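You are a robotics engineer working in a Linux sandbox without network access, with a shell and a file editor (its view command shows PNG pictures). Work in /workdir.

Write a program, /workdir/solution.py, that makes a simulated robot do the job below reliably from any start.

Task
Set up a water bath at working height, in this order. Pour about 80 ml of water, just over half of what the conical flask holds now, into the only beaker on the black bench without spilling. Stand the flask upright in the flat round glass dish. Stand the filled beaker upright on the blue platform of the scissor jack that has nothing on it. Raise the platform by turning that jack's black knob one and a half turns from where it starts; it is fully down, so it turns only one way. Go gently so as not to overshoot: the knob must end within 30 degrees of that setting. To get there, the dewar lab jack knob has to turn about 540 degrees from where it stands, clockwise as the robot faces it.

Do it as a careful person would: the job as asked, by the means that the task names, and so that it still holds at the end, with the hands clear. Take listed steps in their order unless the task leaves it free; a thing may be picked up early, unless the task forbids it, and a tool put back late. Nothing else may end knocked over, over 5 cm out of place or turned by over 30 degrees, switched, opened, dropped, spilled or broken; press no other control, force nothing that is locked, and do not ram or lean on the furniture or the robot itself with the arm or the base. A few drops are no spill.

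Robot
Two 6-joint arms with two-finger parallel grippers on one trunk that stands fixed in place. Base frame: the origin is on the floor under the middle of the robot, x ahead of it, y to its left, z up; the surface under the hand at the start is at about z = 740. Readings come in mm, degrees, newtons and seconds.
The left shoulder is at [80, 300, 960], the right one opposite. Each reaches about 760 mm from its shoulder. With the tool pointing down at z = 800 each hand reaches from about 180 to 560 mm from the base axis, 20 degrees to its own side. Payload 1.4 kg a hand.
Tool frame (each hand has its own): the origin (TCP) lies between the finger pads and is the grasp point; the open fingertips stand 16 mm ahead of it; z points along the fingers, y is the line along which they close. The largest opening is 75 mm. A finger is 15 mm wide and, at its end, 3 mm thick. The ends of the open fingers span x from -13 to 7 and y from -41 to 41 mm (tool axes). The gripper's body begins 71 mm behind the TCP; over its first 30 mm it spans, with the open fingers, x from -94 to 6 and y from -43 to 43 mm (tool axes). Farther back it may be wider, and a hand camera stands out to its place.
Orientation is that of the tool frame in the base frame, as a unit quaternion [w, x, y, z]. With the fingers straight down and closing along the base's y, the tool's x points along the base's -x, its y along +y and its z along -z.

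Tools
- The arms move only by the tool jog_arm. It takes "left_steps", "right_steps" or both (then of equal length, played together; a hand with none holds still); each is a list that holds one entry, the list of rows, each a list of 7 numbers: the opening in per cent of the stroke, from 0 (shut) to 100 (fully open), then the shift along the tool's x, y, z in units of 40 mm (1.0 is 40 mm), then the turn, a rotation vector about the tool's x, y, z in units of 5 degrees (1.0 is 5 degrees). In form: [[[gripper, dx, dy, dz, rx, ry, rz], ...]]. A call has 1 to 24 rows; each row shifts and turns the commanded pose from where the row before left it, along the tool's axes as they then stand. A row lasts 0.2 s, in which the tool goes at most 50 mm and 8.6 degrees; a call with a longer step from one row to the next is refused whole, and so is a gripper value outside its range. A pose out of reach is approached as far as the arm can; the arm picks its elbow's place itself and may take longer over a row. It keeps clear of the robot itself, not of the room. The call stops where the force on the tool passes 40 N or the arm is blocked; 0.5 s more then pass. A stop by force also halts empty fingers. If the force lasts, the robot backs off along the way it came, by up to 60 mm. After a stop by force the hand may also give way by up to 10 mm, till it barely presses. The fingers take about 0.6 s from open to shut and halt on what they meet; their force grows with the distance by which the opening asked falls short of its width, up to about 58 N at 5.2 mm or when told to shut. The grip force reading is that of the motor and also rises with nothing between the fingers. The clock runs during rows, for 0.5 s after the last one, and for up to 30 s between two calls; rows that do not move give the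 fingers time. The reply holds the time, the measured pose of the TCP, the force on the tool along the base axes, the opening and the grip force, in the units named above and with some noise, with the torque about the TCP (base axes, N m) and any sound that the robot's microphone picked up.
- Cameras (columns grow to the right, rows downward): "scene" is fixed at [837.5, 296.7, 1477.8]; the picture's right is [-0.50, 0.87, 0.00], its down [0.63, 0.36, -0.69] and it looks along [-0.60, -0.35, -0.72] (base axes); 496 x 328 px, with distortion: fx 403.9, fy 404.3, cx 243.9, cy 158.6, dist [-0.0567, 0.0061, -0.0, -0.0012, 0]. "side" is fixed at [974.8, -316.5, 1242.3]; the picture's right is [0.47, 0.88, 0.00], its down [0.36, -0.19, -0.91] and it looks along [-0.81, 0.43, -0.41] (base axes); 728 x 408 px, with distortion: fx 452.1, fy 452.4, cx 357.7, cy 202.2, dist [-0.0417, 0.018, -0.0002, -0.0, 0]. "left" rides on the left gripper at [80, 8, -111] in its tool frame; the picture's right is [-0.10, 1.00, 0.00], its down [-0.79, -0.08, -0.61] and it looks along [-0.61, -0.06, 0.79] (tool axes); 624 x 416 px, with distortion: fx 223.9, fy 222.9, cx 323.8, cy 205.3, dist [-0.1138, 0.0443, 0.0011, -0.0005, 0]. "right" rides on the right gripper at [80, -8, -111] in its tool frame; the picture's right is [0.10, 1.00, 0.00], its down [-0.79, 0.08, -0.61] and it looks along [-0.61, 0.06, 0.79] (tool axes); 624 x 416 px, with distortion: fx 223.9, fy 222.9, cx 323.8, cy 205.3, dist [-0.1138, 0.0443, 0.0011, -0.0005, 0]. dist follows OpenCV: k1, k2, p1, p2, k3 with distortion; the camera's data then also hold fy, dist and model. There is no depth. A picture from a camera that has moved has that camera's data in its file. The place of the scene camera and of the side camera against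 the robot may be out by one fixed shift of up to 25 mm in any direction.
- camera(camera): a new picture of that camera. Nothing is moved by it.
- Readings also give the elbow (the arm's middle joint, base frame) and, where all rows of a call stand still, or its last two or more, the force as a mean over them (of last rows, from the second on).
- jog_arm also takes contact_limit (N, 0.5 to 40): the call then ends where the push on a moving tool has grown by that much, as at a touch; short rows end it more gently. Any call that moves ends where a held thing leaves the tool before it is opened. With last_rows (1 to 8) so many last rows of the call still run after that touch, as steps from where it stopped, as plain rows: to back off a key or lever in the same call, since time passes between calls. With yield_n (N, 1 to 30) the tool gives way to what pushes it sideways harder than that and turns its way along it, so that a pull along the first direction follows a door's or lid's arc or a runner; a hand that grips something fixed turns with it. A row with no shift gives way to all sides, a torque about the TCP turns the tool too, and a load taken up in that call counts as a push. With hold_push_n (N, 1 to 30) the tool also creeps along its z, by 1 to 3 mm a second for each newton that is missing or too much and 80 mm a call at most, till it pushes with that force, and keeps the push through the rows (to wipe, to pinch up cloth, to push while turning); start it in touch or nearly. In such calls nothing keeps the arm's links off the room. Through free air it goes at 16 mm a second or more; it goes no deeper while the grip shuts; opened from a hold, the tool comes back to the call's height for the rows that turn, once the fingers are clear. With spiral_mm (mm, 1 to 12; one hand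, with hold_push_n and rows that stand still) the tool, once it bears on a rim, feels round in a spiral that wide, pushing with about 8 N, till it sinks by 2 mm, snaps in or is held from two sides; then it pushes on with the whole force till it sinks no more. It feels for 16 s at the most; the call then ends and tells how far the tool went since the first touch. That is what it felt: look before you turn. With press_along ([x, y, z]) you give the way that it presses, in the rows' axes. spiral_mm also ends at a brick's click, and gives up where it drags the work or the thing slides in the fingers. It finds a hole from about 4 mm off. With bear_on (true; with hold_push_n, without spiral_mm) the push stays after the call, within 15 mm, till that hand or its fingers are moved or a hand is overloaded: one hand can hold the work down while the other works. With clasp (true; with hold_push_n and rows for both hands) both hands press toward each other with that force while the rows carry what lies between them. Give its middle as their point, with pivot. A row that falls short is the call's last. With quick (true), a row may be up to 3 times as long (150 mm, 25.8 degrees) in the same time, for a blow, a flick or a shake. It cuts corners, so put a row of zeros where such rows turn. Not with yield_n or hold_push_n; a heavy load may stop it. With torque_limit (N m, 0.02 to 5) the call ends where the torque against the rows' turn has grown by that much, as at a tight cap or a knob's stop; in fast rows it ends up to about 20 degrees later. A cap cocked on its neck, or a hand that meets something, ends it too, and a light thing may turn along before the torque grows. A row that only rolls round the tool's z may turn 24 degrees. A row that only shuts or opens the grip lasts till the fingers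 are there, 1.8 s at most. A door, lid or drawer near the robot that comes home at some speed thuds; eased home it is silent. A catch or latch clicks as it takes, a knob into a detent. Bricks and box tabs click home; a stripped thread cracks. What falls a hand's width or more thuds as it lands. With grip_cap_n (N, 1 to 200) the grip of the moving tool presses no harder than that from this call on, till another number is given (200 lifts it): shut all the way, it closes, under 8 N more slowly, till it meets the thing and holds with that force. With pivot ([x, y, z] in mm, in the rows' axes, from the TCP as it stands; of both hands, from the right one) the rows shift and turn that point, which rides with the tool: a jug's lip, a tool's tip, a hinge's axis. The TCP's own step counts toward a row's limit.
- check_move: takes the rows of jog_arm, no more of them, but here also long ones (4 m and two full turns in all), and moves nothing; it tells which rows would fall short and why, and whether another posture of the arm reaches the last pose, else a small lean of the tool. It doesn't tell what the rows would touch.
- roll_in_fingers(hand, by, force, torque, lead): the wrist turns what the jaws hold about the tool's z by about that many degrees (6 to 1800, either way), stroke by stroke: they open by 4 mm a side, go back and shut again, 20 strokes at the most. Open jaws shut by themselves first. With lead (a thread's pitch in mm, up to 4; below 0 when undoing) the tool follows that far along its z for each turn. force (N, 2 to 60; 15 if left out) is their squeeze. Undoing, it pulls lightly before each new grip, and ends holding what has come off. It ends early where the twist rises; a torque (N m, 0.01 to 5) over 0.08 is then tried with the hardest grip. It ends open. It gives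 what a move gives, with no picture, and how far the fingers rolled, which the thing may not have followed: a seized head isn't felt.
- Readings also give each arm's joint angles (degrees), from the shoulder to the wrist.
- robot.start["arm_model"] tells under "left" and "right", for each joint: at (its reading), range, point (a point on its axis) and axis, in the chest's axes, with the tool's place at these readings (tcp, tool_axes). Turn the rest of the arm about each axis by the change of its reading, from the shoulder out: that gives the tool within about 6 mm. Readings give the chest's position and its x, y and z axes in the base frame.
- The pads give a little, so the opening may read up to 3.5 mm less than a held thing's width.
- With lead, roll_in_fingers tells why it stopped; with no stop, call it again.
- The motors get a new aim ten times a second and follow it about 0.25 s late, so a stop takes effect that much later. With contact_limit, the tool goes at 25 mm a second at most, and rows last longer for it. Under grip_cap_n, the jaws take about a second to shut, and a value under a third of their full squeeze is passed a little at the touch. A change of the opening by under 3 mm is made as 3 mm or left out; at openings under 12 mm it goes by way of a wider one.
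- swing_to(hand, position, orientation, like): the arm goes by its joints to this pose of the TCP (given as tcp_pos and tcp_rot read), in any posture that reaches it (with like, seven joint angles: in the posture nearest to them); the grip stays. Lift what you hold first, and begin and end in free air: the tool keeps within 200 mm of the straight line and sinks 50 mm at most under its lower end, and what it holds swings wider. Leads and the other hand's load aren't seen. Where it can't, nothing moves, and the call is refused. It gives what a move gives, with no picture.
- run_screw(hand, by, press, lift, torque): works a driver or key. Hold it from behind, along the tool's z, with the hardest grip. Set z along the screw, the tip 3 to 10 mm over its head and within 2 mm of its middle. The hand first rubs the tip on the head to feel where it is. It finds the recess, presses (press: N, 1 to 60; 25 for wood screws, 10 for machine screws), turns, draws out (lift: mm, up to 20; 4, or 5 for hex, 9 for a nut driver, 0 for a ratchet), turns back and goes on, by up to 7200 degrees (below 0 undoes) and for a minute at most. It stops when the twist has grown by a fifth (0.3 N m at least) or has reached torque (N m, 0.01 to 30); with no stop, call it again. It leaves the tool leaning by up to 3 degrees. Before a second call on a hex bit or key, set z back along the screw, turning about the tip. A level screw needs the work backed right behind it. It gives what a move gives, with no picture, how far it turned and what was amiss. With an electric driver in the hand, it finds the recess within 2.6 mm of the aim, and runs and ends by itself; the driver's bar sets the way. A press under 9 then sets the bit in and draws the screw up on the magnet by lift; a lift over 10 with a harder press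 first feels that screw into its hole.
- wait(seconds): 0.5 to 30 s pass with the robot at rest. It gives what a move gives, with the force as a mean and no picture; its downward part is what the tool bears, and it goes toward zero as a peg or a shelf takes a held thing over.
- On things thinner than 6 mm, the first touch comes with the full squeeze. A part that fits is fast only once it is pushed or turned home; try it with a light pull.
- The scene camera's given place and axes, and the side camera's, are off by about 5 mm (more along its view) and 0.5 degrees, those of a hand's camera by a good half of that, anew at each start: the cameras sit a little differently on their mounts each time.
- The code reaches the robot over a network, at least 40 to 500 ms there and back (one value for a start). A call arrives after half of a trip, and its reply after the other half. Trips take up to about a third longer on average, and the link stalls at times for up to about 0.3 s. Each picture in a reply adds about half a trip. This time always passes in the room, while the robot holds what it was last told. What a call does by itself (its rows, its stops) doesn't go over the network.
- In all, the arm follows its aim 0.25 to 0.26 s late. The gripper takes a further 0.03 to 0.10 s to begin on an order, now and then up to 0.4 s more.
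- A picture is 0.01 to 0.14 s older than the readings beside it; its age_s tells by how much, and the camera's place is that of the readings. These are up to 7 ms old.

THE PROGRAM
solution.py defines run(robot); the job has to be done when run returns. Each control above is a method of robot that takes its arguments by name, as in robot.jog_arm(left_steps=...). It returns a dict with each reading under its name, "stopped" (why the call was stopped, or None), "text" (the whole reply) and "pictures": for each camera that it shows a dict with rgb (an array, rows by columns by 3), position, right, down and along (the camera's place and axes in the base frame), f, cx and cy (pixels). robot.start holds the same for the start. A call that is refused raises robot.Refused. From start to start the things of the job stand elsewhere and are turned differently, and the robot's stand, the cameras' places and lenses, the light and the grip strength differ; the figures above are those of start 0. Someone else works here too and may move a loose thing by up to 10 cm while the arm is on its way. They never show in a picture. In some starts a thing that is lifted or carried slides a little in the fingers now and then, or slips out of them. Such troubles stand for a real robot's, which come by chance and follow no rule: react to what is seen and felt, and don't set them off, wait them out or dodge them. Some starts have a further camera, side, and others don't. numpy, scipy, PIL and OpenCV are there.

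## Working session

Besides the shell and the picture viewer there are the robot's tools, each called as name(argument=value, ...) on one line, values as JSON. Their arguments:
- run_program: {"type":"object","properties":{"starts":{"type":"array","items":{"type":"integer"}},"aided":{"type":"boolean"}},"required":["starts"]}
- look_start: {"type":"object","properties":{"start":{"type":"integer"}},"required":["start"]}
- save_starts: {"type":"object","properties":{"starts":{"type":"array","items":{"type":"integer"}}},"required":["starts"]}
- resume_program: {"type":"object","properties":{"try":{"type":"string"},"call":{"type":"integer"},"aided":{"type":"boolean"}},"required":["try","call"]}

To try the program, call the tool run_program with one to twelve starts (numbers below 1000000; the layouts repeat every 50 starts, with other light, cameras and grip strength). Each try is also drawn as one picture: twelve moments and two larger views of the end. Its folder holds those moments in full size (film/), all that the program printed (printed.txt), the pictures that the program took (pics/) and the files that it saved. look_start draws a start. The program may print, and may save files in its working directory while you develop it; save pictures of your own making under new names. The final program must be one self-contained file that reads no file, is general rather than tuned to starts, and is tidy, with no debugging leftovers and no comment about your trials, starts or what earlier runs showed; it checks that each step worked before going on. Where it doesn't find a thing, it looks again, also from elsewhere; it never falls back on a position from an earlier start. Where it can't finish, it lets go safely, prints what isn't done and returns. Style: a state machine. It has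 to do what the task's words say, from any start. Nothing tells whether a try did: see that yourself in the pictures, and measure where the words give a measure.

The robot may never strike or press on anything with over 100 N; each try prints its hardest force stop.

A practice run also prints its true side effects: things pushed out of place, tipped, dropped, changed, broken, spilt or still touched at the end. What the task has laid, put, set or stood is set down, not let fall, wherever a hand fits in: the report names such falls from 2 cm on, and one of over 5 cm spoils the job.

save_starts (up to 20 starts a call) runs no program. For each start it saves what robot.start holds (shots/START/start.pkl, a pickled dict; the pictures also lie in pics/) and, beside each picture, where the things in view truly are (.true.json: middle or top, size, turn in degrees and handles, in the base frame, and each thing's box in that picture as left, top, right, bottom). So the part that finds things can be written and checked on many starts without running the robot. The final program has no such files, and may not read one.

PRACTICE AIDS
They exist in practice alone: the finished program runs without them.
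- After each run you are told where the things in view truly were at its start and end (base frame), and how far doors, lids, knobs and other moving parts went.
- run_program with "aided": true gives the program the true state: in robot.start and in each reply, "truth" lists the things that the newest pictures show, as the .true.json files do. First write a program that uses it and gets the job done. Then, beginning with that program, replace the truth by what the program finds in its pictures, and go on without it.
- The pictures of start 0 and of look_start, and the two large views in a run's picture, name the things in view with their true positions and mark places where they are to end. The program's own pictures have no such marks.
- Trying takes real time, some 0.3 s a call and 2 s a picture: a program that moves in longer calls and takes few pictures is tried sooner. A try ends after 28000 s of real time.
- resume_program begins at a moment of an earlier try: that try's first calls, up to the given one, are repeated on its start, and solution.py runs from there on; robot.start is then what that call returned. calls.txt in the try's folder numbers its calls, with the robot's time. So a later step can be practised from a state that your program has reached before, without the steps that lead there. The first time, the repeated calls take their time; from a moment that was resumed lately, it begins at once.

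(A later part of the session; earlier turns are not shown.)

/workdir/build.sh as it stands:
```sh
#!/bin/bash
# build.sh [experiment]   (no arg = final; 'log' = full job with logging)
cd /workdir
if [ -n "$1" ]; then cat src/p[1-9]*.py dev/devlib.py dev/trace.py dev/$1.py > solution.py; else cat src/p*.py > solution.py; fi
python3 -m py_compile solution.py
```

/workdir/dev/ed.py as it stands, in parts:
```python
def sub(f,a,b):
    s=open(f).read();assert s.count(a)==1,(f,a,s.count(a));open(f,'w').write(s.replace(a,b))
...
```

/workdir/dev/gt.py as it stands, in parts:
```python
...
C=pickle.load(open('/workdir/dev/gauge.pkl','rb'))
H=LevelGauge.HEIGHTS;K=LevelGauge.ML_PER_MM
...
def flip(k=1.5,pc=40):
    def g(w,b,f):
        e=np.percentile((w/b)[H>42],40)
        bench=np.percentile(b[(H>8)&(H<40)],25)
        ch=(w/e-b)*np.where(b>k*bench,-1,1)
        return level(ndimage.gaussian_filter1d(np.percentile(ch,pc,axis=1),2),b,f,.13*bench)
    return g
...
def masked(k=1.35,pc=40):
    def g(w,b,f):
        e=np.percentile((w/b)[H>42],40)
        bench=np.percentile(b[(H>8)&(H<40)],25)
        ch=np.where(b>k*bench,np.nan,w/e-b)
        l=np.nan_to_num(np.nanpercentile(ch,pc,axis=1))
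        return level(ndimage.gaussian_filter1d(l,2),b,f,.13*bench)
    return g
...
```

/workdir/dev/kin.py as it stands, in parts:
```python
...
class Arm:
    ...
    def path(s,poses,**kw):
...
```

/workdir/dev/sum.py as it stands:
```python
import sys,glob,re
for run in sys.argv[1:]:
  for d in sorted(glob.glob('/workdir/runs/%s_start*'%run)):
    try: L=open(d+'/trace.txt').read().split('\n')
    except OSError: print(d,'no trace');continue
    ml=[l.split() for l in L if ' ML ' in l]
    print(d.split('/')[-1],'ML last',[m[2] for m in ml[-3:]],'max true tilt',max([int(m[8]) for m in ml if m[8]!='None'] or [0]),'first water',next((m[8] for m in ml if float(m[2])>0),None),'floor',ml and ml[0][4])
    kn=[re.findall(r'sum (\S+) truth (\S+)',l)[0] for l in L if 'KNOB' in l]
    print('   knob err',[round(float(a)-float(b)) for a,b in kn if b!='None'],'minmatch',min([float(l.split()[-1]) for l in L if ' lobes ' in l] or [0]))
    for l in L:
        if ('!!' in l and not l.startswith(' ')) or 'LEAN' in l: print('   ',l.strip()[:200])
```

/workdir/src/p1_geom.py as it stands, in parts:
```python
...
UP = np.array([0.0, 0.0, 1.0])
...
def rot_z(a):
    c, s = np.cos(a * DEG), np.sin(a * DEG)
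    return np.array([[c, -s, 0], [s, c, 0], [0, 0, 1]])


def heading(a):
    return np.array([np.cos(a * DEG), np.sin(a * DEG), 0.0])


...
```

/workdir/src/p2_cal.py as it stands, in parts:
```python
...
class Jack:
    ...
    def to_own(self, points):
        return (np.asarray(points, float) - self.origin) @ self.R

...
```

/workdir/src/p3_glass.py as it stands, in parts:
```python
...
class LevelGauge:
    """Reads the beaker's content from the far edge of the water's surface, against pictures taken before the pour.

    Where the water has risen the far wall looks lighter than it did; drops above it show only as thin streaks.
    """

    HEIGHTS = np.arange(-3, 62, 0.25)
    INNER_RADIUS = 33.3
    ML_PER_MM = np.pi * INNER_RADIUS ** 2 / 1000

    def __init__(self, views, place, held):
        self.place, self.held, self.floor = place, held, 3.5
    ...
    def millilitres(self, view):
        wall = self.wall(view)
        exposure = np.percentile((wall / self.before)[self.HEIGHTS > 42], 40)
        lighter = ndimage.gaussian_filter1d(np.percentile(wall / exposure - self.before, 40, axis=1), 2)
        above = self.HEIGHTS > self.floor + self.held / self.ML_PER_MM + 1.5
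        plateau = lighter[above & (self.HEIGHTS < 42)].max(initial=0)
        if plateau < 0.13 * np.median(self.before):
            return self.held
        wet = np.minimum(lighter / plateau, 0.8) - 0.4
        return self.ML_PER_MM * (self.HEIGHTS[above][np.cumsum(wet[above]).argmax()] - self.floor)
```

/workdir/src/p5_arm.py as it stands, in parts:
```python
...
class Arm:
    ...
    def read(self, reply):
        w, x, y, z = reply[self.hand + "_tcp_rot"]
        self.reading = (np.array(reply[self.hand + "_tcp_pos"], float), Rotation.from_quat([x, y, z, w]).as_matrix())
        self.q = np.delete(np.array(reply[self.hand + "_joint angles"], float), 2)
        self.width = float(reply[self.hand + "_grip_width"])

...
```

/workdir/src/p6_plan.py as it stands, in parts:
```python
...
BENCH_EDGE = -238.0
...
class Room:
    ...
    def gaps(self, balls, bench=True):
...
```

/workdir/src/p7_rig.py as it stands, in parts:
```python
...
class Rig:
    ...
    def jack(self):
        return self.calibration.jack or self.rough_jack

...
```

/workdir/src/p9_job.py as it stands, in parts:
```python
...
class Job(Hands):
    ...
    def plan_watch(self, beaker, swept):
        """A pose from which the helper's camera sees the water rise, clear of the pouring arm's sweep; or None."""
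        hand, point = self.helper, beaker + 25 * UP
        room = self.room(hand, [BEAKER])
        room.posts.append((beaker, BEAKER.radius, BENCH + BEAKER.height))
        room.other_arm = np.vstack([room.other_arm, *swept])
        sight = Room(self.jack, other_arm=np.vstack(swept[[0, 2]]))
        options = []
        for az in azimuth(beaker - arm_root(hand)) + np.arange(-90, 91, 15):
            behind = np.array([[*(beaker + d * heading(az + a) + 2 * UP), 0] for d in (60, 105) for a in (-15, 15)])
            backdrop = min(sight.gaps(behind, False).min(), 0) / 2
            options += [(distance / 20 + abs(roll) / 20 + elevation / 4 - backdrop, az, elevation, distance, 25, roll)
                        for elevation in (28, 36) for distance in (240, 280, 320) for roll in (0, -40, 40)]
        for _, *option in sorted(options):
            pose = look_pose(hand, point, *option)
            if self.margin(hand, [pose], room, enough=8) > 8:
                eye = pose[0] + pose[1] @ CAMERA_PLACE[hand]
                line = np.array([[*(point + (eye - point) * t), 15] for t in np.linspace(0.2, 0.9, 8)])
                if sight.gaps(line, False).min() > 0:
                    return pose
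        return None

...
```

```bash
cd /workdir && cat > dev/gt3.py <<'E'
__name__='x'
exec(open('/workdir/dev/gt.py').read())
def absd2(pc=40,thr=.13,low=.0,sig=(2,1),epc=50,sub=True,cut=.4):
    def g(w,b,f):
        e=np.percentile((w/b)[H>42],epc)
        ch=abs(ndimage.gaussian_filter(w/e-b,sig))
        l=np.percentile(ch,pc,axis=1)
        if sub: l=l-np.median(l[H>42])
        above=H>f+1.5;ref=np.percentile(b,30)
        plateau=l[above&(H<42)].max(initial=0)
        if plateau<thr*ref: return 0.
        wet=np.minimum(l/max(plateau,low*ref),2*cut)-cut
        return K*(H[above][np.cumsum(wet[above]).argmax()]-f)
    return g
M=dict(old=old,flip=flip(),mask=masked(),abs40=absd2(),a_low=absd2(low=.25),a_thr=absd2(thr=.17),a_e40=absd2(epc=40),a_s0=absd2(sig=(2,0.01)),a_s2=absd2(sig=(2,2)),a35=absd2(35),a35l=absd2(35,low=.22),a30l=absd2(30,low=.2),ans=absd2(sub=False,thr=.15),ans30=absd2(30,sub=False,thr=.15),ans35=absd2(35,sub=False,thr=.15,epc=40))
res={m:[] for m in M};fin={m:[] for m in M};names=[]
for n,c in C.items():
    if n=='035_start119': continue
    r=c['rec'];b=(r[0]['wall']+r[1]['wall'])/2
    if n=='041_start140': r=r[:24]
    true=np.fmax.accumulate([x['true'] for x in r])[2:]
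    out={m:np.array([g(x['wall'],b,c['floor']) for x in r[2:]]) for m,g in M.items()}
    model=np.maximum(0,78+9.5*(true-89.5));names+=[(n,i+2) for i in range(len(true))]
    for m in M:
        res[m]+=list(out[m]-model)
        if true[-1]>=88: fin[m].append(np.median(out[m][-3:])-np.median(out['flip'][-3:]))
for m in M:
    x=np.array(res[m]);print('%6s'%m,'n',len(x),'>20:',(x>20).sum(),'>35:',(x>35).sum(),'<-20:',(x<-20).sum(),'<-30',(x<-30).sum(),'rms %.1f'%x.std(),'final vs flip %.1f %.1f'%(np.mean(fin[m]),np.abs(fin[m]).max()),[names[i] for i in np.where(x>25)[0]])
E
python3 dev/gt3.py
```

```text
   old n 1063 >20: 0 >35: 0 <-20: 3 <-30 0 rms 4.8 final vs flip -0.6 26.1 []
  flip n 1063 >20: 0 >35: 0 <-20: 0 <-30 0 rms 4.6 final vs flip 0.0 0.0 []
  mask n 1063 >20: 0 >35: 0 <-20: 0 <-30 0 rms 4.5 final vs flip -0.1 0.9 []
 abs40 n 1063 >20: 0 >35: 0 <-20: 0 <-30 0 rms 4.6 final vs flip -0.4 1.7 []
 a_low n 1063 >20: 0 >35: 0 <-20: 0 <-30 0 rms 4.6 final vs flip -0.4 1.7 []
 a_thr n 1063 >20: 0 >35: 0 <-20: 0 <-30 0 rms 4.7 final vs flip -0.4 1.7 []
 a_e40 n 1063 >20: 0 >35: 0 <-20: 0 <-30 0 rms 4.6 final vs flip -0.3 1.7 []
  a_s0 n 1063 >20: 0 >35: 0 <-20: 0 <-30 0 rms 4.5 final vs flip -0.7 1.7 []
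  a_s2 n 1063 >20: 0 >35: 0 <-20: 0 <-30 0 rms 4.8 final vs flip -0.2 1.7 []
   a35 n 1063 >20: 0 >35: 0 <-20: 0 <-30 0 rms 4.7 final vs flip -0.6 1.7 []
  a35l n 1063 >20: 0 >35: 0 <-20: 0 <-30 0 rms 4.7 final vs flip -0.6 1.7 []
  a30l n 1063 >20: 0 >35: 0 <-20: 1 <-30 1 rms 4.9 final vs flip -0.9 2.6 []
   ans n 1063 >20: 0 >35: 0 <-20: 0 <-30 0 rms 4.6 final vs flip -0.0 1.7 []
 ans30 n 1063 >20: 0 >35: 0 <-20: 0 <-30 0 rms 4.7 final vs flip -0.5 2.6 []
 ans35 n 1063 >20: 0 >35: 0 <-20: 0 <-30 0 rms 4.7 final vs flip -0.0 0.9 []
```

```bash
cd /workdir && cat dev/ed.py && python3 - <<'E'
import sys;sys.path.insert(0,'dev')
from ed import *
sub('src/p3_glass.py','''    Where the water has risen the far wall looks lighter than it did; drops above it show only as thin streaks.''','''    Where the water has risen the far wall looks lighter or darker than it did; drops above it show only as thin streaks.''')
sub('src/p3_glass.py','''        exposure = np.percentile((wall / self.before)[self.HEIGHTS > 42], 40)
        lighter = ndimage.gaussian_filter1d(np.percentile(wall / exposure - self.before, 40, axis=1), 2)
        above = self.HEIGHTS > self.floor + self.held / self.ML_PER_MM + 1.5
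        plateau = lighter[above & (self.HEIGHTS < 42)].max(initial=0)
        if plateau < 0.13 * np.median(self.before):
            return self.held
        wet = np.minimum(lighter / plateau, 0.8) - 0.4
''','''        dry, above = self.HEIGHTS > 42, self.HEIGHTS > self.floor + self.held / self.ML_PER_MM + 1.5
        exposure = np.median((wall / self.before)[dry])
        change = np.percentile(abs(ndimage.gaussian_filter(wall / exposure - self.before, (2, 1))), 40, axis=1)
        change -= np.median(change[dry])
        plateau = change[above & ~dry].max(initial=0)
        if plateau < 0.13 * np.percentile(self.before, 30):
            return self.held
        wet = np.minimum(change / plateau, 0.8) - 0.4
''')
sub('src/p9_job.py','''            behind = np.array([[*(beaker + d * heading(az + a) + 2 * UP), 0] for d in (60, 105) for a in (-15, 15)])
            backdrop = min(sight.gaps(behind, False).min(), 0) / 2
''','''            behind = np.array([[*(beaker + rot_z(az) @ [ahead, aside, 2]), 0] for ahead in (58, 102) for aside in (-24, 24)])
            backdrop = min(sight.gaps(behind, False).min(), self.jack.to_own(behind[:, :3])[:, 0].min() - BENCH_EDGE, 0) / 2
''')
sub('src/p9_job.py','''        """A pose from which the helper's camera sees the water rise, clear of the pouring arm's sweep; or None."""''','''        """A pose clear of the pouring arm's sweep from which the helper sees the water rise, best against bare bench; or None."""''')
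E
cat dev/dry.py | head -150; cat dev/dry_extra.py
```

```text
def sub(f,a,b):
    s=open(f).read();assert s.count(a)==1,(f,a,s.count(a));open(f,'w').write(s.replace(a,b))
def cut(f,a,b,new):
    s=open(f).read();assert s.count(a)==1,(f,a,s.count(a));i=s.index(a);j=s.index(b,i+1) if b else len(s);open(f,'w').write(s[:i]+new+s[j:])
"""Offline dry run of the state machine: ideal arms, ideal perception."""
exec(open('/workdir/dev/load.py').read())
import traceback
class FakeRobot:
    class Refused(Exception): pass
    def __init__(s):
        s.start={}
        for h in SIDE:
            s.start.update({h+'_tcp_rot':[0,0,1,0],h+'_tcp_pos':[395,300*SIDE[h],886],h+'_joint angles':[0,26.7,0,93,60.3,90,0],h+'_grip_width':75,h+'_contact_force':[0,0,0]})
    def wait(s,seconds): W['t']+=seconds
W={}
class FakeView:
    def __init__(s,arm):
        p,R=arm.pose;s.name=arm.hand;s.p=p+R@CAMERA_PLACE[arm.hand];s.R=R@CAMERA_AXES[arm.hand]
def audit(arm,q):
    job=W['job'];posts=[(p,r-(3 if t is BEAKER else 0),p[2]+top) for t,p in W['at'].items() if t is not arm.thing and t not in W['skip'] for r,top in t.posts]
    o=job.arms[OTHER[arm.hand]]
    b=arm_balls(arm,q,arm.width)
    room=Room(job.jack,posts);gi=10+room.gaps(b[10:]).argmin();g=room.gaps(b[10:]).min();ga=Room(job.jack,other_arm=arm_balls(o,o.q,o.width)).arm_gaps(b).min()+15
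    for k,v in(('body',g),('arms',ga),('joint',joint_margin(q))):
        if v<W['min'].get(k,(99,))[0]: W['min'][k]=(round(v),sys._getframe(3).f_code.co_name+'<'+sys._getframe(4).f_code.co_name+'<'+W['state']+(' b%d %s'%(gi,job.jack.to_own(b[gi,:3]).round()) if k=='body' else ''))
def follow(s,path,**o):
    for q in path:
        if len(path)>1: audit(s,q)
        s.target=q
    s.q=s.target;s.reading=s.command=forward(s.hand,s.q);W['t']+=.2*len(path)+.9
    if s.thing is FLASK:
        t=np.arccos(min(1,s.load_pose[1][2,2]))/DEG;W['ml']=max(W['ml'],W['fill']-np.interp(t,(76,79,82,85,88,91,97),(197,166,134,103,74,47,10)))
Arm.follow_joints=follow
def send(s,c,**o):
    W['t']+=.2*len(c)+.9;s.q=s.target;s.reading=forward(s.hand,s.q);s.width=s.opening*.75
    if s.opening==0:
        near=[t for t,p in W['at'].items() if np.linalg.norm((p-s.pose[0])[:2])<32 and t in GRIP_WIDTH]
        s.width=GRIP_WIDTH[s.thing or near[0]] if s.thing or near else 15
Arm._send=send
def look(s,spread=0): W['t']+=1.9;W['looks']+=1;return FakeView(s)
Arm.look=Arm.glance=look
def find_jack(s): s.calibration.jack=W['jack']
Rig.find_jack=find_jack
def search(s,views,places,axes=None):
    p=W['at'][s];ok=len(places) and np.linalg.norm(places-p,axis=1).min()<6
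    return (p.copy(),1.0) if ok else (p,0.)
Glass.search=search
Glass.refine=lambda s,v,p,a=None:(W['at'][s].copy(),1.)
_let=Job.let_go
def let_go(s,hand,*a):
    t=s.arms[hand].thing;W['at'][t]=a[0];W['n_'+t.name]=W.get('n_'+t.name,0)+1;return _let(s,hand,*a)
Job.let_go=let_go
exec(open('/workdir/dev/dry_extra.py').read())
def layout(s):
    T=start_truth(s);J=T['dewar lab jack top'];j=Jack(J['top'][0],J['top'][1],J['yaw']+90);return j,tru(s,j)
def dry(s,jitter=0,seed=0):
    j,P=layout(s);rng=np.random.default_rng(seed*100+s)
    W.clear();W.update(jack=j,at={GL[k]:p for k,p in P.items()},t=0,looks=0,ml=0,fill=145,min={},skip=(),state='',note=[])
    job=W['job']=Job(FakeRobot())
    if jitter:
        job.calibration.jack=j;job.places=dict(W['at']);t=list(GL.values())[rng.integers(3)]
        c=job.free_places(t,W['at'][t],100,5);d=np.linalg.norm(c-W['at'][t],axis=1)
        room=Room(j,[(p,o.radius,800) for o,p in W['at'].items() if o is not t]);g=room.gaps(np.c_[c+6*UP,0*d],False)
        c=c[(d>50)&(d<100)&(g>t.radius+jitter)&(j.to_own(c)[:,0]>BENCH_EDGE+t.radius-20)]
        if len(c): W['at'][t]=c[rng.integers(len(c))];W['note'].append((t.name,j.to_own(W['at'][t])[:2].round().tolist()))
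        job.places={}
    for h in SIDE: job.calibration.errors[h][:6]=rng.normal(0,1,6)*Calibration.SPREAD[:6]*(seed>0)
    state=job.prepare;t0=time.time();seq=[]
    try:
        while state and len(seq)<35: W['state']=state.__name__;seq.append(W['state']);state=state()
        r='ok' if state is None else 'LOOP'
    except Trouble as e: r='FAIL %s: %s @%s'%(W['state'],e,'/'.join(f.name for f in traceback.extract_tb(e.__traceback__)[2:]))
    return '%d %s t=%.0f cpu=%.0f looks=%d ml=%.0f moves=%s %s %s'%(s,r,W['t'],time.time()-t0,W['looks'],W['ml'],W.get('n_beaker',0),W['min'],W['note']+[W.get('kv')])
if __name__=='__main__':
    from multiprocessing import Pool
    S=eval(sys.argv[1]);jit=int(sys.argv[2]) if len(sys.argv)>2 else 0;seed=int(sys.argv[3]) if len(sys.argv)>3 else 0
    with Pool(2) as p:
        R=p.starmap(dry,[(s,jit,seed) for s in S],1)
    import re
    for r in R:
        if len(S)<6 or ' ok ' not in r or min(map(int,re.findall(r"\((-?\d+), '",r)))<0: print(r)
    print('ok',sum(' ok ' in r for r in R),'of',len(R),'moved',[r.split()[0] for r in R if 'moves=1' not in r],'knob views',sorted(int(a) for r in R for a in re.findall(r"t', (\d+)\)\]",r)),'cpu max',max(int(re.search('cpu=(\\d+)',r)[1]) for r in R),'t max',max(int(re.search(' t=(\\d+)',r)[1]) for r in R))
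LevelGauge.__init__=lambda s,v,p,d:None
LevelGauge.millilitres=lambda s,v:W['ml']
def fit_in_hand(thing,view,tool,grasp,*a): return 1.,grasp
Glass.fit_lean=lambda s,v,p:(1.1,p,np.zeros(3))
def touch_down(s,hand,place,az):
    a=s.arms[hand];a.move(holding(place,az,a.grasp),3);return place[2]
Hands.touch_down=touch_down
def lobe_phase(view,jack,h):
    W['kv']=(view.name,int(np.arccos(unit(jack.to_base([KNOB_FACE,0,h])-view.p)@jack.R[:,0])/DEG));return W['job'].turned%(360/7),1.
if os.environ.get('LEAN'):
    def fit_lean(s,v,p):
        W['nl']=W.get('nl',0)+1
        return 1.1,p,(12*heading(np.random.uniform(0,360)) if W['nl']<3 else np.zeros(3))
    Glass.fit_lean=fit_lean
    _cf=Job.check_flask
    def check_flask(s):
        try: return _cf(s)
        except Trouble: return s.recover
    Job.check_flask=check_flask
Glass.hide_in=lambda *a:None
Arm.regain_step=lambda s:None
```

```bash
cd /workdir && ./build.sh log && time OMP_NUM_THREADS=1 python3 dev/dry.py 'range(50)'
```

```text
ok 50 of 50 moved ['0', '3', '8', '13', '15', '19', '20', '23', '26', '27', '28', '31', '32', '33', '35', '46', '49'] knob views [28, 28, 28, 28, 28, 28, 28, 28, 28, 28, 28, 28, 28, 28, 28, 28, 28, 28, 28, 28, 28, 28, 28, 28, 28, 28, 28, 28, 28, 28, 28, 28, 28, 28, 28, 28, 28, 28, 28, 28, 28, 28, 28, 28, 28, 28, 28, 28, 28, 37] cpu max 12 t max 906
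real	2m33.495s
user	4m55.981s
sys	0m0.685s
```

run_program(starts=[140,144,145,146,147,148], aided=true)

```text
start 140: the program ran to its end; ended at 600 s after 422 calls; force stops 0; side effects: none; picture: runs/043_start140/film.png
truly, at the start (base frame, mm): conical flask middle [506.0, -237.0, 812.0], turned -154.0 degrees; lab beaker middle [275.0, 112.0, 787.0], turned -79.0 degrees; petri dish middle [363.0, -352.0, 747.0], turned -105.0 degrees; dewar lab jack top top [480.0, -50.0, 796.0], turned -90.0 degrees; dewar lab jack knob middle [383.0, -50.0, 768.0], turned to -0.0 degrees (shut 0.0, open 5040.0); lid middle [540.0, 310.0, 829.0], turned -90.0 degrees; lid middle [540.0, 390.0, 829.0], turned -90.0 degrees; silica sand jar middle [540.0, 310.0, 786.0], turned -90.0 degrees; wiping cloth middle [357.0, 428.0, 741.0], its own corners [[234.0, 554.0, 741.0], [230.0, 315.0, 741.0], [471.0, 308.0, 741.0], [476.0, 547.0, 741.0]], 100% lying open; silica gel jar middle [540.0, 390.0, 786.0], turned -90.0 degrees; soapy water tray middle [528.0, -450.0, 761.0], turned -90.0 degrees; front organiser lid middle [647.0, 227.0, 896.0], turned to -0.0 degrees (shut 0.0, open 100.0); dewar lab jack thrust collar middle [390.0, -50.0, 768.0], slid to -0.0 (shut -2.0, open 70.0); dewar lab jack platform middle [480.0, -50.0, 793.0], slid to -0.0 (shut 0.0, open 126.0); dewar lab jack lower inner arm middle [436.0, -50.0, 764.0], turned to -0.0 degrees (shut -2.0, open 62.0); dewar lab jack upper outer arm middle [512.0, -50.0, 779.0], turned to -0.0 degrees (shut -2.0, open 62.0)
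truly, at the end (base frame, mm): conical flask middle [365.0, -355.0, 824.0], turned -171.0 degrees; lab beaker middle [486.0, -56.0, 857.0], turned -17.0 degrees; petri dish middle [365.0, -354.0, 747.0], turned -106.0 degrees; dewar lab jack top top [479.0, -50.0, 809.0], turned -90.0 degrees; dewar lab jack knob middle [383.0, -50.0, 775.0], turned to 539.6 degrees (shut 0.0, open 5040.0); lid middle [540.0, 310.0, 829.0], turned -90.0 degrees; front organiser lid middle [647.0, 227.0, 896.0], turned to -0.0 degrees (shut 0.0, open 100.0); silica sand jar middle [540.0, 310.0, 786.0], turned -90.0 degrees; wiping cloth middle [357.0, 428.0, 741.0], its own corners [[234.0, 554.0, 741.0], [230.0, 315.0, 741.0], [471.0, 308.0, 741.0], [476.0, 547.0, 741.0]], 100% lying open; second organiser lid middle [704.0, 227.0, 896.0], turned to -0.0 degrees (shut 0.0, open 100.0); slit foam collar middle [715.0, -436.0, 907.0]; soapy water tray middle [528.0, -450.0, 761.0], turned -90.0 degrees; foam pad middle [712.0, -434.0, 882.0]; ultrasonic cleaner lid middle [712.0, -446.0, 867.0], turned to -0.0 degrees (shut 0.0, open 100.0); ultrasonic cleaner start key middle [704.0, -343.0, 815.0], slid to -0.0 (shut 0.0, open 2.0); third organiser lid middle [761.0, 227.0, 896.0], turned to -0.0 degrees (shut 0.0, open 100.0)
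truly, parts that move: dewar lab jack knob turns from 0 (shut) to 5040 (open) degrees: -0 at the start, -0 to 539.6 on the way, 539.6 at the end; front organiser lid turns from 0 (shut) to 100 (open) degrees: -0 at the start, -0 to -0 on the way, -0 at the end; dewar lab jack thrust collar slides from -2 (shut) to 70 (open) mm: -0 at the start, -0 to 6.8 on the way, 6.8 at the end; dewar lab jack platform slides from 0 (shut) to 126 (open) mm: -0 at the start, -0 to 13.5 on the way, 13.5 at the end; dewar lab jack lower inner arm turns from -2 (shut) to 62 (open) degrees: -0 at the start, -0 to 2.4 on the way, 2.4 at the end; dewar lab jack upper outer arm turns from -2 (shut) to 62 (open) degrees: -0 at the start, -0 to 4.8 on the way, 4.8 at the end; second organiser lid turns from 0 (shut) to 100 (open) degrees: -0 at the start, -0 to -0 on the way, -0 at the end; dewar lab jack lower outer arm turns from -2 (shut) to 62 (open) degrees: -0 at the start, -0 to 4.8 on the way, 4.8 at the end

start 144: the program ran to its end; ended at 862 s after 450 calls; force stops 0; side effects: none; picture: runs/043_start144/film.png
truly, at the start (base frame, mm): conical flask middle [594.0, -172.0, 812.0], turned 32.0 degrees; lab beaker middle [350.0, 127.0, 787.0], turned -179.0 degrees; petri dish middle [360.0, -243.0, 747.0], turned -110.0 degrees; dewar lab jack top top [530.0, 0.0, 796.0], turned -90.0 degrees; dewar lab jack knob middle [433.0, 0.0, 768.0], turned to -0.0 degrees (shut 0.0, open 5040.0); lid middle [590.0, 360.0, 829.0], turned -90.0 degrees; silica sand jar middle [590.0, 360.0, 786.0], turned -90.0 degrees; wiping cloth middle [407.0, 478.0, 741.0], its own corners [[284.0, 604.0, 741.0], [280.0, 365.0, 741.0], [521.0, 358.0, 741.0], [526.0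, 597.0, 741.0]], 100% lying open; soapy water tray middle [578.0, -400.0, 761.0], turned -90.0 degrees; silica gel jar middle [590.0, 440.0, 786.0], turned -90.0 degrees; front organiser lid middle [697.0, 277.0, 896.0], turned to -0.0 degrees (shut 0.0, open 100.0); lab thermometer middle [310.0, -550.0, 745.0], turned -90.0 degrees; dewar lab jack thrust collar middle [440.0, 0.0, 768.0], slid to -0.0 (shut -2.0, open 70.0); marker pen middle [380.0, -600.0, 749.0], turned -90.0 degrees; dewar lab jack lower inner arm middle [486.0, 0.0, 764.0], turned to -0.0 degrees (shut -2.0, open 62.0); dewar lab jack platform middle [530.0, 0.0, 793.0], slid to -0.0 (shut 0.0, open 126.0)
truly, at the end (base frame, mm): conical flask middle [361.0, -242.0, 824.0], turned 27.0 degrees; lab beaker middle [531.0, -2.0, 857.0], turned -141.0 degrees; petri dish middle [361.0, -242.0, 747.0], turned -112.0 degrees; dewar lab jack top top [528.0, 0.0, 809.0], turned -90.0 degrees; dewar lab jack knob middle [432.0, 0.0, 775.0], turned to 538.8 degrees (shut 0.0, open 5040.0); lid middle [590.0, 360.0, 829.0], turned -90.0 degrees; front organiser lid middle [697.0, 277.0, 896.0], turned to -0.0 degrees (shut 0.0, open 100.0); silica sand jar middle [590.0, 360.0, 786.0], turned -90.0 degrees; wiping cloth middle [407.0, 478.0, 741.0], its own corners [[284.0, 604.0, 741.0], [280.0, 365.0, 741.0], [521.0, 358.0, 741.0], [526.0, 597.0, 741.0]], 100% lying open; soapy water tray middle [578.0, -400.0, 761.0], turned -90.0 degrees; second organiser lid middle [754.0, 277.0, 896.0], turned to -0.0 degrees (shut 0.0, open 100.0); slit foam collar middle [765.0, -386.0, 907.0]; foam pad middle [762.0, -384.0, 882.0]; ultrasonic cleaner lid middle [762.0, -396.0, 867.0], turned to -0.0 degrees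 (shut 0.0, open 100.0); lab thermometer middle [310.0, -550.0, 745.0], turned -90.0 degrees; marker pen middle [380.0, -600.0, 749.0], turned -90.0 degrees
truly, parts that move: dewar lab jack knob turns from 0 (shut) to 5040 (open) degrees: -0 at the start, -0 to 538.8 on the way, 538.8 at the end; front organiser lid turns from 0 (shut) to 100 (open) degrees: -0 at the start, -0 to -0 on the way, -0 at the end; dewar lab jack thrust collar slides from -2 (shut) to 70 (open) mm: -0 at the start, -0 to 6.8 on the way, 6.8 at the end; dewar lab jack lower inner arm turns from -2 (shut) to 62 (open) degrees: -0 at the start, -0 to 2.4 on the way, 2.4 at the end; dewar lab jack platform slides from 0 (shut) to 126 (open) mm: -0 at the start, -0 to 13.5 on the way, 13.5 at the end; second organiser lid turns from 0 (shut) to 100 (open) degrees: -0 at the start, -0 to -0 on the way, -0 at the end; dewar lab jack upper outer arm turns from -2 (shut) to 62 (open) degrees: -0 at the start, -0 to 4.8 on the way, 4.8 at the end; dewar lab jack lower outer arm turns from -2 (shut) to 62 (open) degrees: -0 at the start, -0 to 4.8 on the way, 4.8 at the end

start 145: the program ran to its end; ended at 708 s after 470 calls; force stops 0; side effects: none; picture: runs/043_start145/film.png
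truly, at the start (base frame, mm): conical flask middle [593.0, -260.0, 812.0], turned -117.0 degrees; lab beaker middle [363.0, 173.0, 787.0], turned -18.0 degrees; petri dish middle [338.0, -257.0, 747.0], turned 147.0 degrees; dewar lab jack top top [530.0, -50.0, 796.0], turned -90.0 degrees; dewar lab jack knob middle [433.0, -50.0, 768.0], turned to -0.0 degrees (shut 0.0, open 5040.0); wiping cloth middle [407.0, 428.0, 741.0], its own corners [[284.0, 554.0, 741.0], [280.0, 315.0, 741.0], [521.0, 308.0, 741.0], [526.0, 547.0, 741.0]], 100% lying open; lid middle [590.0, 310.0, 829.0], turned -90.0 degrees; lid middle [590.0, 390.0, 829.0], turned -90.0 degrees; silica sand jar middle [590.0, 310.0, 786.0], turned -90.0 degrees; silica gel jar middle [590.0, 390.0, 786.0], turned -90.0 degrees; soapy water tray middle [578.0, -450.0, 761.0], turned -90.0 degrees; dewar lab jack thrust collar middle [440.0, -50.0, 768.0], slid to -0.0 (shut -2.0, open 70.0); dewar lab jack upper inner arm middle [498.0, -50.0, 779.0], turned to -0.0 degrees (shut -2.0, open 62.0); dewar lab jack lower inner arm middle [486.0, -50.0, 764.0], turned to -0.0 degrees (shut -2.0, open 62.0); dewar lab jack platform middle [530.0, -50.0, 793.0], slid to -0.0 (shut 0.0, open 126.0); front organiser lid middle [697.0, 227.0, 896.0], turned to -0.0 degrees (shut 0.0, open 100.0)
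truly, at the end (base frame, mm): conical flask middle [319.0, -272.0, 824.0], turned -159.0 degrees; lab beaker middle [528.0, -52.0, 857.0], turned 9.0 degrees; petri dish middle [319.0, -272.0, 747.0], turned 158.0 degrees; dewar lab jack top top [530.0, -50.0, 809.0], turned -90.0 degrees; dewar lab jack knob middle [434.0, -50.0, 775.0], turned to 538.4 degrees (shut 0.0, open 5040.0); lid middle [590.0, 390.0, 829.0], turned -90.0 degrees; lid middle [590.0, 310.0, 829.0], turned -90.0 degrees; wiping cloth middle [407.0, 428.0, 741.0], its own corners [[284.0, 554.0, 741.0], [280.0, 315.0, 741.0], [521.0, 308.0, 741.0], [526.0, 547.0, 741.0]], 100% lying open; silica gel jar middle [590.0, 390.0, 786.0], turned -90.0 degrees; silica sand jar middle [590.0, 310.0, 786.0], turned -90.0 degrees; front organiser lid middle [697.0, 227.0, 896.0], turned to -0.0 degrees (shut 0.0, open 100.0); soapy water tray middle [578.0, -450.0, 761.0], turned -90.0 degrees; slit foam collar middle [765.0, -436.0, 907.0]; second organiser lid middle [754.0, 227.0, 896.0], turned to -0.0 degrees (shut 0.0, open 100.0); foam pad middle [762.0, -434.0, 882.0]; ultrasonic cleaner lid middle [762.0, -446.0, 867.0], turned to -0.0 degrees (shut 0.0, open 100.0)
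truly, parts that move: dewar lab jack knob turns from 0 (shut) to 5040 (open) degrees: -0 at the start, -0 to 538.4 on the way, 538.4 at the end; dewar lab jack thrust collar slides from -2 (shut) to 70 (open) mm: -0 at the start, -0 to 6.8 on the way, 6.8 at the end; dewar lab jack upper inner arm turns from -2 (shut) to 62 (open) degrees: -0 at the start, -0 to 4.8 on the way, 4.8 at the end; dewar lab jack lower inner arm turns from -2 (shut) to 62 (open) degrees: -0 at the start, -0 to 2.4 on the way, 2.4 at the end; dewar lab jack platform slides from 0 (shut) to 126 (open) mm: -0 at the start, -0 to 13.5 on the way, 13.5 at the end; front organiser lid turns from 0 (shut) to 100 (open) degrees: -0 at the start, -0 to -0 on the way, -0 at the end; dewar lab jack upper outer arm turns from -2 (shut) to 62 (open) degrees: -0 at the start, -0 to 4.8 on the way, 4.8 at the end; dewar lab jack lower outer arm turns from -2 (shut) to 62 (open) degrees: -0 at the start, -0 to 4.8 on the way, 4.8 at the end
Trouble: the flask has slid in the fingers

start 146: the program ran to its end; ended at 955 s after 567 calls; force stops 0; side effects: none; picture: runs/043_start146/film.png
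truly, at the start (base frame, mm): conical flask middle [604.0, -266.0, 812.0], turned 74.0 degrees; lab beaker middle [494.0, 260.0, 787.0], turned 11.0 degrees; petri dish middle [426.0, -239.0, 747.0], turned 58.0 degrees; dewar lab jack top top [580.0, -50.0, 796.0], turned -90.0 degrees; dewar lab jack knob middle [483.0, -50.0, 768.0], turned to -0.0 degrees (shut 0.0, open 5040.0); wiping cloth middle [457.0, 428.0, 741.0], its own corners [[334.0, 554.0, 741.0], [330.0, 315.0, 741.0], [571.0, 308.0, 741.0], [576.0, 547.0, 741.0]], 100% lying open; lid middle [640.0, 310.0, 829.0], turned -90.0 degrees; lid middle [640.0, 390.0, 829.0], turned -90.0 degrees; silica sand jar middle [640.0, 310.0, 786.0], turned -90.0 degrees; silica gel jar middle [640.0, 390.0, 786.0], turned -90.0 degrees; dewar lab jack thrust collar middle [490.0, -50.0, 768.0], slid to -0.0 (shut -2.0, open 70.0); soapy water tray middle [628.0, -450.0, 761.0], turned -90.0 degrees; dewar lab jack lower inner arm middle [536.0, -50.0, 764.0], turned to -0.0 degrees (shut -2.0, open 62.0); dewar lab jack upper inner arm middle [548.0, -50.0, 779.0], turned to -0.0 degrees (shut -2.0, open 62.0); dewar lab jack platform middle [580.0, -50.0, 793.0], slid to -0.0 (shut 0.0, open 126.0); lab thermometer middle [360.0, -600.0, 745.0], turned -90.0 degrees
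truly, at the end (base frame, mm): conical flask middle [430.0, -242.0, 824.0], turned 82.0 degrees; lab beaker middle [579.0, -51.0, 857.0], turned -18.0 degrees; petri dish middle [430.0, -242.0, 747.0], turned 57.0 degrees; dewar lab jack top top [583.0, -51.0, 809.0], turned -90.0 degrees; dewar lab jack knob middle [487.0, -51.0, 775.0], turned to 539.1 degrees (shut 0.0, open 5040.0); lid middle [640.0, 310.0, 829.0], turned -90.0 degrees; lid middle [640.0, 390.0, 829.0], turned -90.0 degrees; wiping cloth middle [457.0, 428.0, 741.0], its own corners [[334.0, 554.0, 741.0], [330.0, 315.0, 741.0], [571.0, 308.0, 741.0], [576.0, 547.0, 741.0]], 100% lying open; silica sand jar middle [640.0, 310.0, 786.0], turned -90.0 degrees; silica gel jar middle [640.0, 390.0, 786.0], turned -90.0 degrees; front organiser lid middle [747.0, 227.0, 896.0], turned to -0.0 degrees (shut 0.0, open 100.0); soapy water tray middle [628.0, -450.0, 761.0], turned -90.0 degrees; lab thermometer middle [360.0, -600.0, 745.0], turned -90.0 degrees; dewar lab jack thrust collar middle [494.0, -51.0, 775.0], slid to 6.8 (shut -2.0, open 70.0); dewar lab jack platform middle [583.0, -51.0, 807.0], slid to 13.5 (shut 0.0, open 126.0); slit foam collar middle [815.0, -436.0, 907.0]
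truly, parts that move: dewar lab jack knob turns from 0 (shut) to 5040 (open) degrees: -0 at the start, -0 to 539.1 on the way, 539.1 at the end; dewar lab jack thrust collar slides from -2 (shut) to 70 (open) mm: -0 at the start, -0 to 6.8 on the way, 6.8 at the end; dewar lab jack lower inner arm turns from -2 (shut) to 62 (open) degrees: -0 at the start, -0 to 2.4 on the way, 2.4 at the end; dewar lab jack upper inner arm turns from -2 (shut) to 62 (open) degrees: -0 at the start, -0 to 4.8 on the way, 4.8 at the end; dewar lab jack platform slides from 0 (shut) to 126 (open) mm: -0 at the start, -0 to 13.5 on the way, 13.5 at the end; front organiser lid turns from 0 (shut) to 100 (open) degrees: -0 at the start, -0 to -0 on the way, -0 at the end; dewar lab jack upper outer arm turns from -2 (shut) to 62 (open) degrees: -0 at the start, -0 to 4.8 on the way, 4.8 at the end; dewar lab jack lower outer arm turns from -2 (shut) to 62 (open) degrees: -0 at the start, -0 to 4.8 on the way, 4.8 at the end
Trouble: the flask does not sit in the dish

start 147: the program ran to its end; ended at 1094 s after 541 calls; force stops 0; side effects: none; picture: runs/043_start147/film.png
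truly, at the start (base frame, mm): conical flask middle [568.0, -197.0, 812.0], turned -14.0 degrees; lab beaker middle [430.0, 174.0, 787.0], turned -22.0 degrees; petri dish middle [329.0, -298.0, 747.0], turned -38.0 degrees; dewar lab jack top top [530.0, 0.0, 796.0], turned -90.0 degrees; dewar lab jack knob middle [433.0, 0.0, 768.0], turned to -0.0 degrees (shut 0.0, open 5040.0); lid middle [590.0, 360.0, 829.0], turned -90.0 degrees; silica sand jar middle [590.0, 360.0, 786.0], turned -90.0 degrees; wiping cloth middle [407.0, 478.0, 741.0], its own corners [[284.0, 604.0, 741.0], [280.0, 365.0, 741.0], [521.0, 358.0, 741.0], [526.0, 597.0, 741.0]], 100% lying open; lid middle [590.0, 440.0, 829.0], turned -90.0 degrees; soapy water tray middle [578.0, -400.0, 761.0], turned -90.0 degrees; silica gel jar middle [590.0, 440.0, 786.0], turned -90.0 degrees; front organiser lid middle [697.0, 277.0, 896.0], turned to -0.0 degrees (shut 0.0, open 100.0); lab thermometer middle [310.0, -550.0, 745.0], turned -90.0 degrees; dewar lab jack thrust collar middle [440.0, 0.0, 768.0], slid to -0.0 (shut -2.0, open 70.0); marker pen middle [380.0, -600.0, 749.0], turned -90.0 degrees; dewar lab jack upper inner arm middle [498.0, 0.0, 779.0], turned to -0.0 degrees (shut -2.0, open 62.0)
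truly, at the end (base frame, mm): conical flask middle [333.0, -297.0, 824.0], turned -35.0 degrees; lab beaker middle [526.0, -2.0, 857.0], turned -6.0 degrees; petri dish middle [333.0, -297.0, 747.0], turned -39.0 degrees; dewar lab jack top top [529.0, 0.0, 809.0], turned -90.0 degrees; dewar lab jack knob middle [433.0, 0.0, 775.0], turned to 538.2 degrees (shut 0.0, open 5040.0); lid middle [590.0, 360.0, 829.0], turned -90.0 degrees; front organiser lid middle [697.0, 277.0, 896.0], turned to -0.0 degrees (shut 0.0, open 100.0); silica sand jar middle [590.0, 360.0, 786.0], turned -90.0 degrees; wiping cloth middle [407.0, 478.0, 741.0], its own corners [[284.0, 604.0, 741.0], [280.0, 365.0, 741.0], [521.0, 358.0, 741.0], [526.0, 597.0, 741.0]], 100% lying open; soapy water tray middle [578.0, -400.0, 761.0], turned -90.0 degrees; second organiser lid middle [754.0, 277.0, 896.0], turned to -0.0 degrees (shut 0.0, open 100.0); slit foam collar middle [765.0, -386.0, 907.0]; foam pad middle [762.0, -384.0, 882.0]; ultrasonic cleaner lid middle [762.0, -396.0, 867.0], turned to -0.0 degrees (shut 0.0, open 100.0); lab thermometer middle [310.0, -550.0, 745.0], turned -90.0 degrees; marker pen middle [380.0, -600.0, 749.0], turned -90.0 degrees
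truly, parts that move: dewar lab jack knob turns from 0 (shut) to 5040 (open) degrees: -0 at the start, -0 to 538.2 on the way, 538.2 at the end; front organiser lid turns from 0 (shut) to 100 (open) degrees: -0 at the start, -0 to -0 on the way, -0 at the end; dewar lab jack thrust collar slides from -2 (shut) to 70 (open) mm: -0 at the start, -0 to 6.8 on the way, 6.8 at the end; dewar lab jack upper inner arm turns from -2 (shut) to 62 (open) degrees: -0 at the start, -0 to 4.8 on the way, 4.8 at the end; second organiser lid turns from 0 (shut) to 100 (open) degrees: -0 at the start, -0 to -0 on the way, -0 at the end; dewar lab jack platform slides from 0 (shut) to 126 (open) mm: -0 at the start, -0 to 13.5 on the way, 13.5 at the end; dewar lab jack lower inner arm turns from -2 (shut) to 62 (open) degrees: -0 at the start, -0 to 2.4 on the way, 2.4 at the end; dewar lab jack upper outer arm turns from -2 (shut) to 62 (open) degrees: -0 at the start, -0 to 4.8 on the way, 4.8 at the end
Trouble: the right arm was stopped: stopped in row 9 (right hand): the held thing left the tool; the commanded pose is now the measured one
Trouble: the flask has slid in the fingers

start 148: the program ran to its end; ended at 671 s after 419 calls; force stops 0; side effects: none; picture: runs/043_start148/film.png
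truly, at the start (base frame, mm): conical flask middle [546.0, -164.0, 812.0], turned -168.0 degrees; lab beaker middle [353.0, 279.0, 787.0], turned 29.0 degrees; petri dish middle [351.0, -273.0, 747.0], turned 79.0 degrees; dewar lab jack top top [530.0, 0.0, 796.0], turned -90.0 degrees; dewar lab jack knob middle [433.0, 0.0, 768.0], turned to -0.0 degrees (shut 0.0, open 5040.0); lid middle [590.0, 360.0, 829.0], turned -90.0 degrees; silica sand jar middle [590.0, 360.0, 786.0], turned -90.0 degrees; wiping cloth middle [407.0, 478.0, 741.0], its own corners [[284.0, 604.0, 741.0], [280.0, 365.0, 741.0], [521.0, 358.0, 741.0], [526.0, 597.0, 741.0]], 100% lying open; soapy water tray middle [578.0, -400.0, 761.0], turned -90.0 degrees; lid middle [590.0, 440.0, 829.0], turned -90.0 degrees; silica gel jar middle [590.0, 440.0, 786.0], turned -90.0 degrees; front organiser lid middle [697.0, 277.0, 896.0], turned to -0.0 degrees (shut 0.0, open 100.0); lab thermometer middle [310.0, -550.0, 745.0], turned -90.0 degrees; dewar lab jack thrust collar middle [440.0, 0.0, 768.0], slid to -0.0 (shut -2.0, open 70.0); marker pen middle [380.0, -600.0, 749.0], turned -90.0 degrees; dewar lab jack lower inner arm middle [486.0, 0.0, 764.0], turned to -0.0 degrees (shut -2.0, open 62.0)
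truly, at the end (base frame, mm): conical flask middle [353.0, -275.0, 824.0], turned -179.0 degrees; lab beaker middle [527.0, -3.0, 857.0], turned 47.0 degrees; petri dish middle [353.0, -275.0, 747.0], turned 77.0 degrees; dewar lab jack top top [529.0, 0.0, 809.0], turned -90.0 degrees; dewar lab jack knob middle [433.0, 0.0, 775.0], turned to 537.3 degrees (shut 0.0, open 5040.0); lid middle [590.0, 360.0, 829.0], turned -90.0 degrees; lid middle [590.0, 440.0, 829.0], turned -90.0 degrees; front organiser lid middle [697.0, 277.0, 896.0], turned to -0.0 degrees (shut 0.0, open 100.0); silica sand jar middle [590.0, 360.0, 786.0], turned -90.0 degrees; silica gel jar middle [590.0, 440.0, 786.0], turned -90.0 degrees; wiping cloth middle [407.0, 478.0, 741.0], its own corners [[284.0, 604.0, 741.0], [280.0, 365.0, 741.0], [521.0, 358.0, 741.0], [526.0, 597.0, 741.0]], 100% lying open; soapy water tray middle [578.0, -400.0, 761.0], turned -90.0 degrees; slit foam collar middle [765.0, -386.0, 907.0]; second organiser lid middle [754.0, 277.0, 896.0], turned to -0.0 degrees (shut 0.0, open 100.0); foam pad middle [762.0, -384.0, 882.0]; ultrasonic cleaner lid middle [762.0, -396.0, 867.0], turned to -0.0 degrees (shut 0.0, open 100.0)
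truly, parts that move: dewar lab jack knob turns from 0 (shut) to 5040 (open) degrees: -0 at the start, -0 to 537.3 on the way, 537.3 at the end; front organiser lid turns from 0 (shut) to 100 (open) degrees: -0 at the start, -0 to -0 on the way, -0 at the end; dewar lab jack thrust collar slides from -2 (shut) to 70 (open) mm: -0 at the start, -0 to 6.8 on the way, 6.8 at the end; dewar lab jack lower inner arm turns from -2 (shut) to 62 (open) degrees: -0 at the start, -0 to 2.4 on the way, 2.4 at the end; second organiser lid turns from 0 (shut) to 100 (open) degrees: -0 at the start, -0 to -0 on the way, -0 at the end; dewar lab jack platform slides from 0 (shut) to 126 (open) mm: -0 at the start, -0 to 13.4 on the way, 13.4 at the end; dewar lab jack upper outer arm turns from -2 (shut) to 62 (open) degrees: -0 at the start, -0 to 4.8 on the way, 4.8 at the end; dewar lab jack lower outer arm turns from -2 (shut) to 62 (open) degrees: -0 at the start, -0 to 4.8 on the way, 4.8 at the end
```

```bash
cd /workdir; cp -r src dev/src_043; python3 dev/sum.py 043; cat dev/drift.py | head -30
```

```text
043_start140 ML last ['84.5', '84.5', '84.5'] max true tilt 90 first water 83 floor 3.50
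   knob err [0, -1, -3, -2, -1, -3, -1, -1, -2, -1, -3, -1, 0, -2, -2, -2, -1, -1] minmatch 0.6
    290 LEAN m 1.15 [ 369.78 -356.38  751.5 ] [0. 4. 0.] true 1
043_start144 ML last ['82.7', '82.7', '83.6'] max true tilt 90 first water 83 floor 3.50
   knob err [0, 2, 0, 0, 2, 1, 0, 2, 2, 0, 1, 1, 0, 1, 2, 0, 0, 0] minmatch 0.65
    328 LEAN m 1.08 [ 363.91 -241.75  751.5 ] [-2.  1.  0.] true 1
043_start145 ML last ['81.9', '82.7', '82.7'] max true tilt 90 first water 84 floor 3.50
   knob err [0, 0, -2, 0, 0, -3, -1, -1, 0, 1, -1, 0, 0, 0, 1, 0, 0, 0] minmatch 0.68
    248 stand_flask !! Trouble('the flask has slid in the fingers')
    385 LEAN m 1.11 [ 315.05 -276.93  751.5 ] [-1.  0.  0.] true 2
043_start146 ML last ['77.5', '77.5', '77.5'] max true tilt 90 first water 83 floor 3.50
   knob err [0, 0, 0, -1, 0, 0, -1, -1, -1, -1, -1, 0, 0, -1, 0, 0, 0, -1] minmatch 0.73
    432 LEAN m 1.01 [ 418.32 -247.27  751.5 ] [-2.  8.  0.] true 4
    432 check_flask !! Trouble('the flask does not sit in the dish')
    571 LEAN m 1.00 [ 429.3  -245.38  751.5 ] [ 0. -1.  0.] true 1
043_start147 ML last ['83.6', '83.6', '83.6'] max true tilt 89 first water 83 floor 2.00
   knob err [0, 0, 0, 2, 1, 0, 0, 0, 0, 1, -1, 1, 0, 0, 0, 2, 0] minmatch 0.66
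    119 pour !! Trouble('the right arm was stopped: stopped in row 9 (right hand): the held thing left the tool; the commanded pose is now the measured one')
    202 pour !! Trouble('the flask has slid in the fingers')
    545 LEAN m 1.11 [ 339.37 -295.74  751.5 ] [ 0. -1.  0.] true 0
043_start148 ML last ['81.9', '81.9', '81.9'] max true tilt 90 first water 83 floor 2.50
   knob err [0, 2, 3, 2, 3, 2, 2, 1, 2, 2, 0, 3, 2, 1, 1, 1, 2, 1] minmatch 0.7
    295 LEAN m 1.06 [ 350.91 -274.58  751.5 ] [0. 1. 0.] true 1
exec(open('/workdir/dev/load.py').read())
def rows(run,hand):
    D=pickle.load(open(f'/workdir/runs/{run}/log.pkl','rb'));out=[]
    for r in D['q']:
        if r['hand']!=hand or r['cmd'] is None: continue
        a,b=forward(hand,r['cmd']),forward(hand,r['q'])
        out.append((r['t'],r['tag'],r['n'],b[0]-a[0],turn_of(b[1]@a[1].T),r['q']-r['cmd'],r['stopped']))
    return out
if __name__=='__main__':
    R=rows(sys.argv[1],sys.argv[2]);pat=sys.argv[3];t0,t1=map(float,sys.argv[4:6]) if len(sys.argv)>4 else (0,1e9)
    import re
    for t,tag,n,dp,dr,dq,s in R:
        if re.search(pat,tag) and t0<=t<=t1: print('%.0f'%t,'/'.join(tag.split('/')[-2:]),n,dp.round(1),dr.round(1),dq.round(1),s or '')
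```

```bash
cd /workdir && for r in 043_start140 041_start139; do echo $r; python3 dev/drift.py $r right 'stroke' | awk 'NR%18==3' | cut -c1-170; done; ls runs/043_start147
```

```text
043_start140
363 turn_knob/stroke 2 [2.9 1.2 3.6] [ 0.1 -1.1 -0.2] [ 0.1 -0.5 -0.  -0.3  0.7  0.3] 
408 turn_knob/stroke 2 [2.2 0.9 4.2] [ 0.4 -0.6  0.2] [-0.1 -0.7 -0.  -0.   0.1 -0.2] 
449 turn_knob/stroke 2 [2.2 2.2 4.5] [ 0.6 -0.5  0.3] [ 0.  -0.6 -0.3  0.1 -0.  -0.2] 
490 turn_knob/stroke 2 [2.3 2.1 5.3] [ 0.8 -0.4  0.1] [-0.1 -0.7 -0.3  0.1 -0.3 -0.3] 
529 turn_knob/stroke 2 [1.9 1.1 4.2] [ 0.5 -0.2  0.2] [-0.1 -0.5 -0.3  0.2 -0.2 -0.3] 
570 turn_knob/stroke 2 [2.2 1.5 4.5] [ 0.8 -0.4  0.1] [-0.2 -0.8  0.  -0.1 -0.3 -0.3] 
041_start139
371 turn_knob/stroke 2 [-1.5  5.4  4.5] [ 1.  -0.2  0.1] [ 0.4 -0.6 -0.2  0.  -0.5  0.3] 
424 turn_knob/stroke 2 [-1.7  5.3  2.8] [ 0.5 -0.2 -0.2] [ 0.5 -0.2 -0.6  0.2 -0.2  0.7] 
468 turn_knob/stroke 2 [-0.8  4.8  3.6] [ 0.8 -0.5 -0.4] [ 0.4 -0.5 -0.1 -0.2 -0.2  0.8] 
511 turn_knob/stroke 2 [-0.5  5.6  4.7] [ 0.9 -0.3 -0.4] [ 0.4 -0.4 -0.6  0.2 -0.3  0.8] 
554 turn_knob/stroke 2 [-0.9  6.3  3.3] [ 0.9 -0.4 -0.3] [ 0.5 -0.3 -0.5 -0.1 -0.3  0.8] 
597 turn_knob/stroke 2 [0.5 6.7 2.5] [ 0.8 -0.3 -0.2] [ 0.4  0.1 -0.9  0.  -0.2  0.7] 
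calls.txt
film
film.png
log.pkl
pics
printed.txt
solution.py
trace.txt
```

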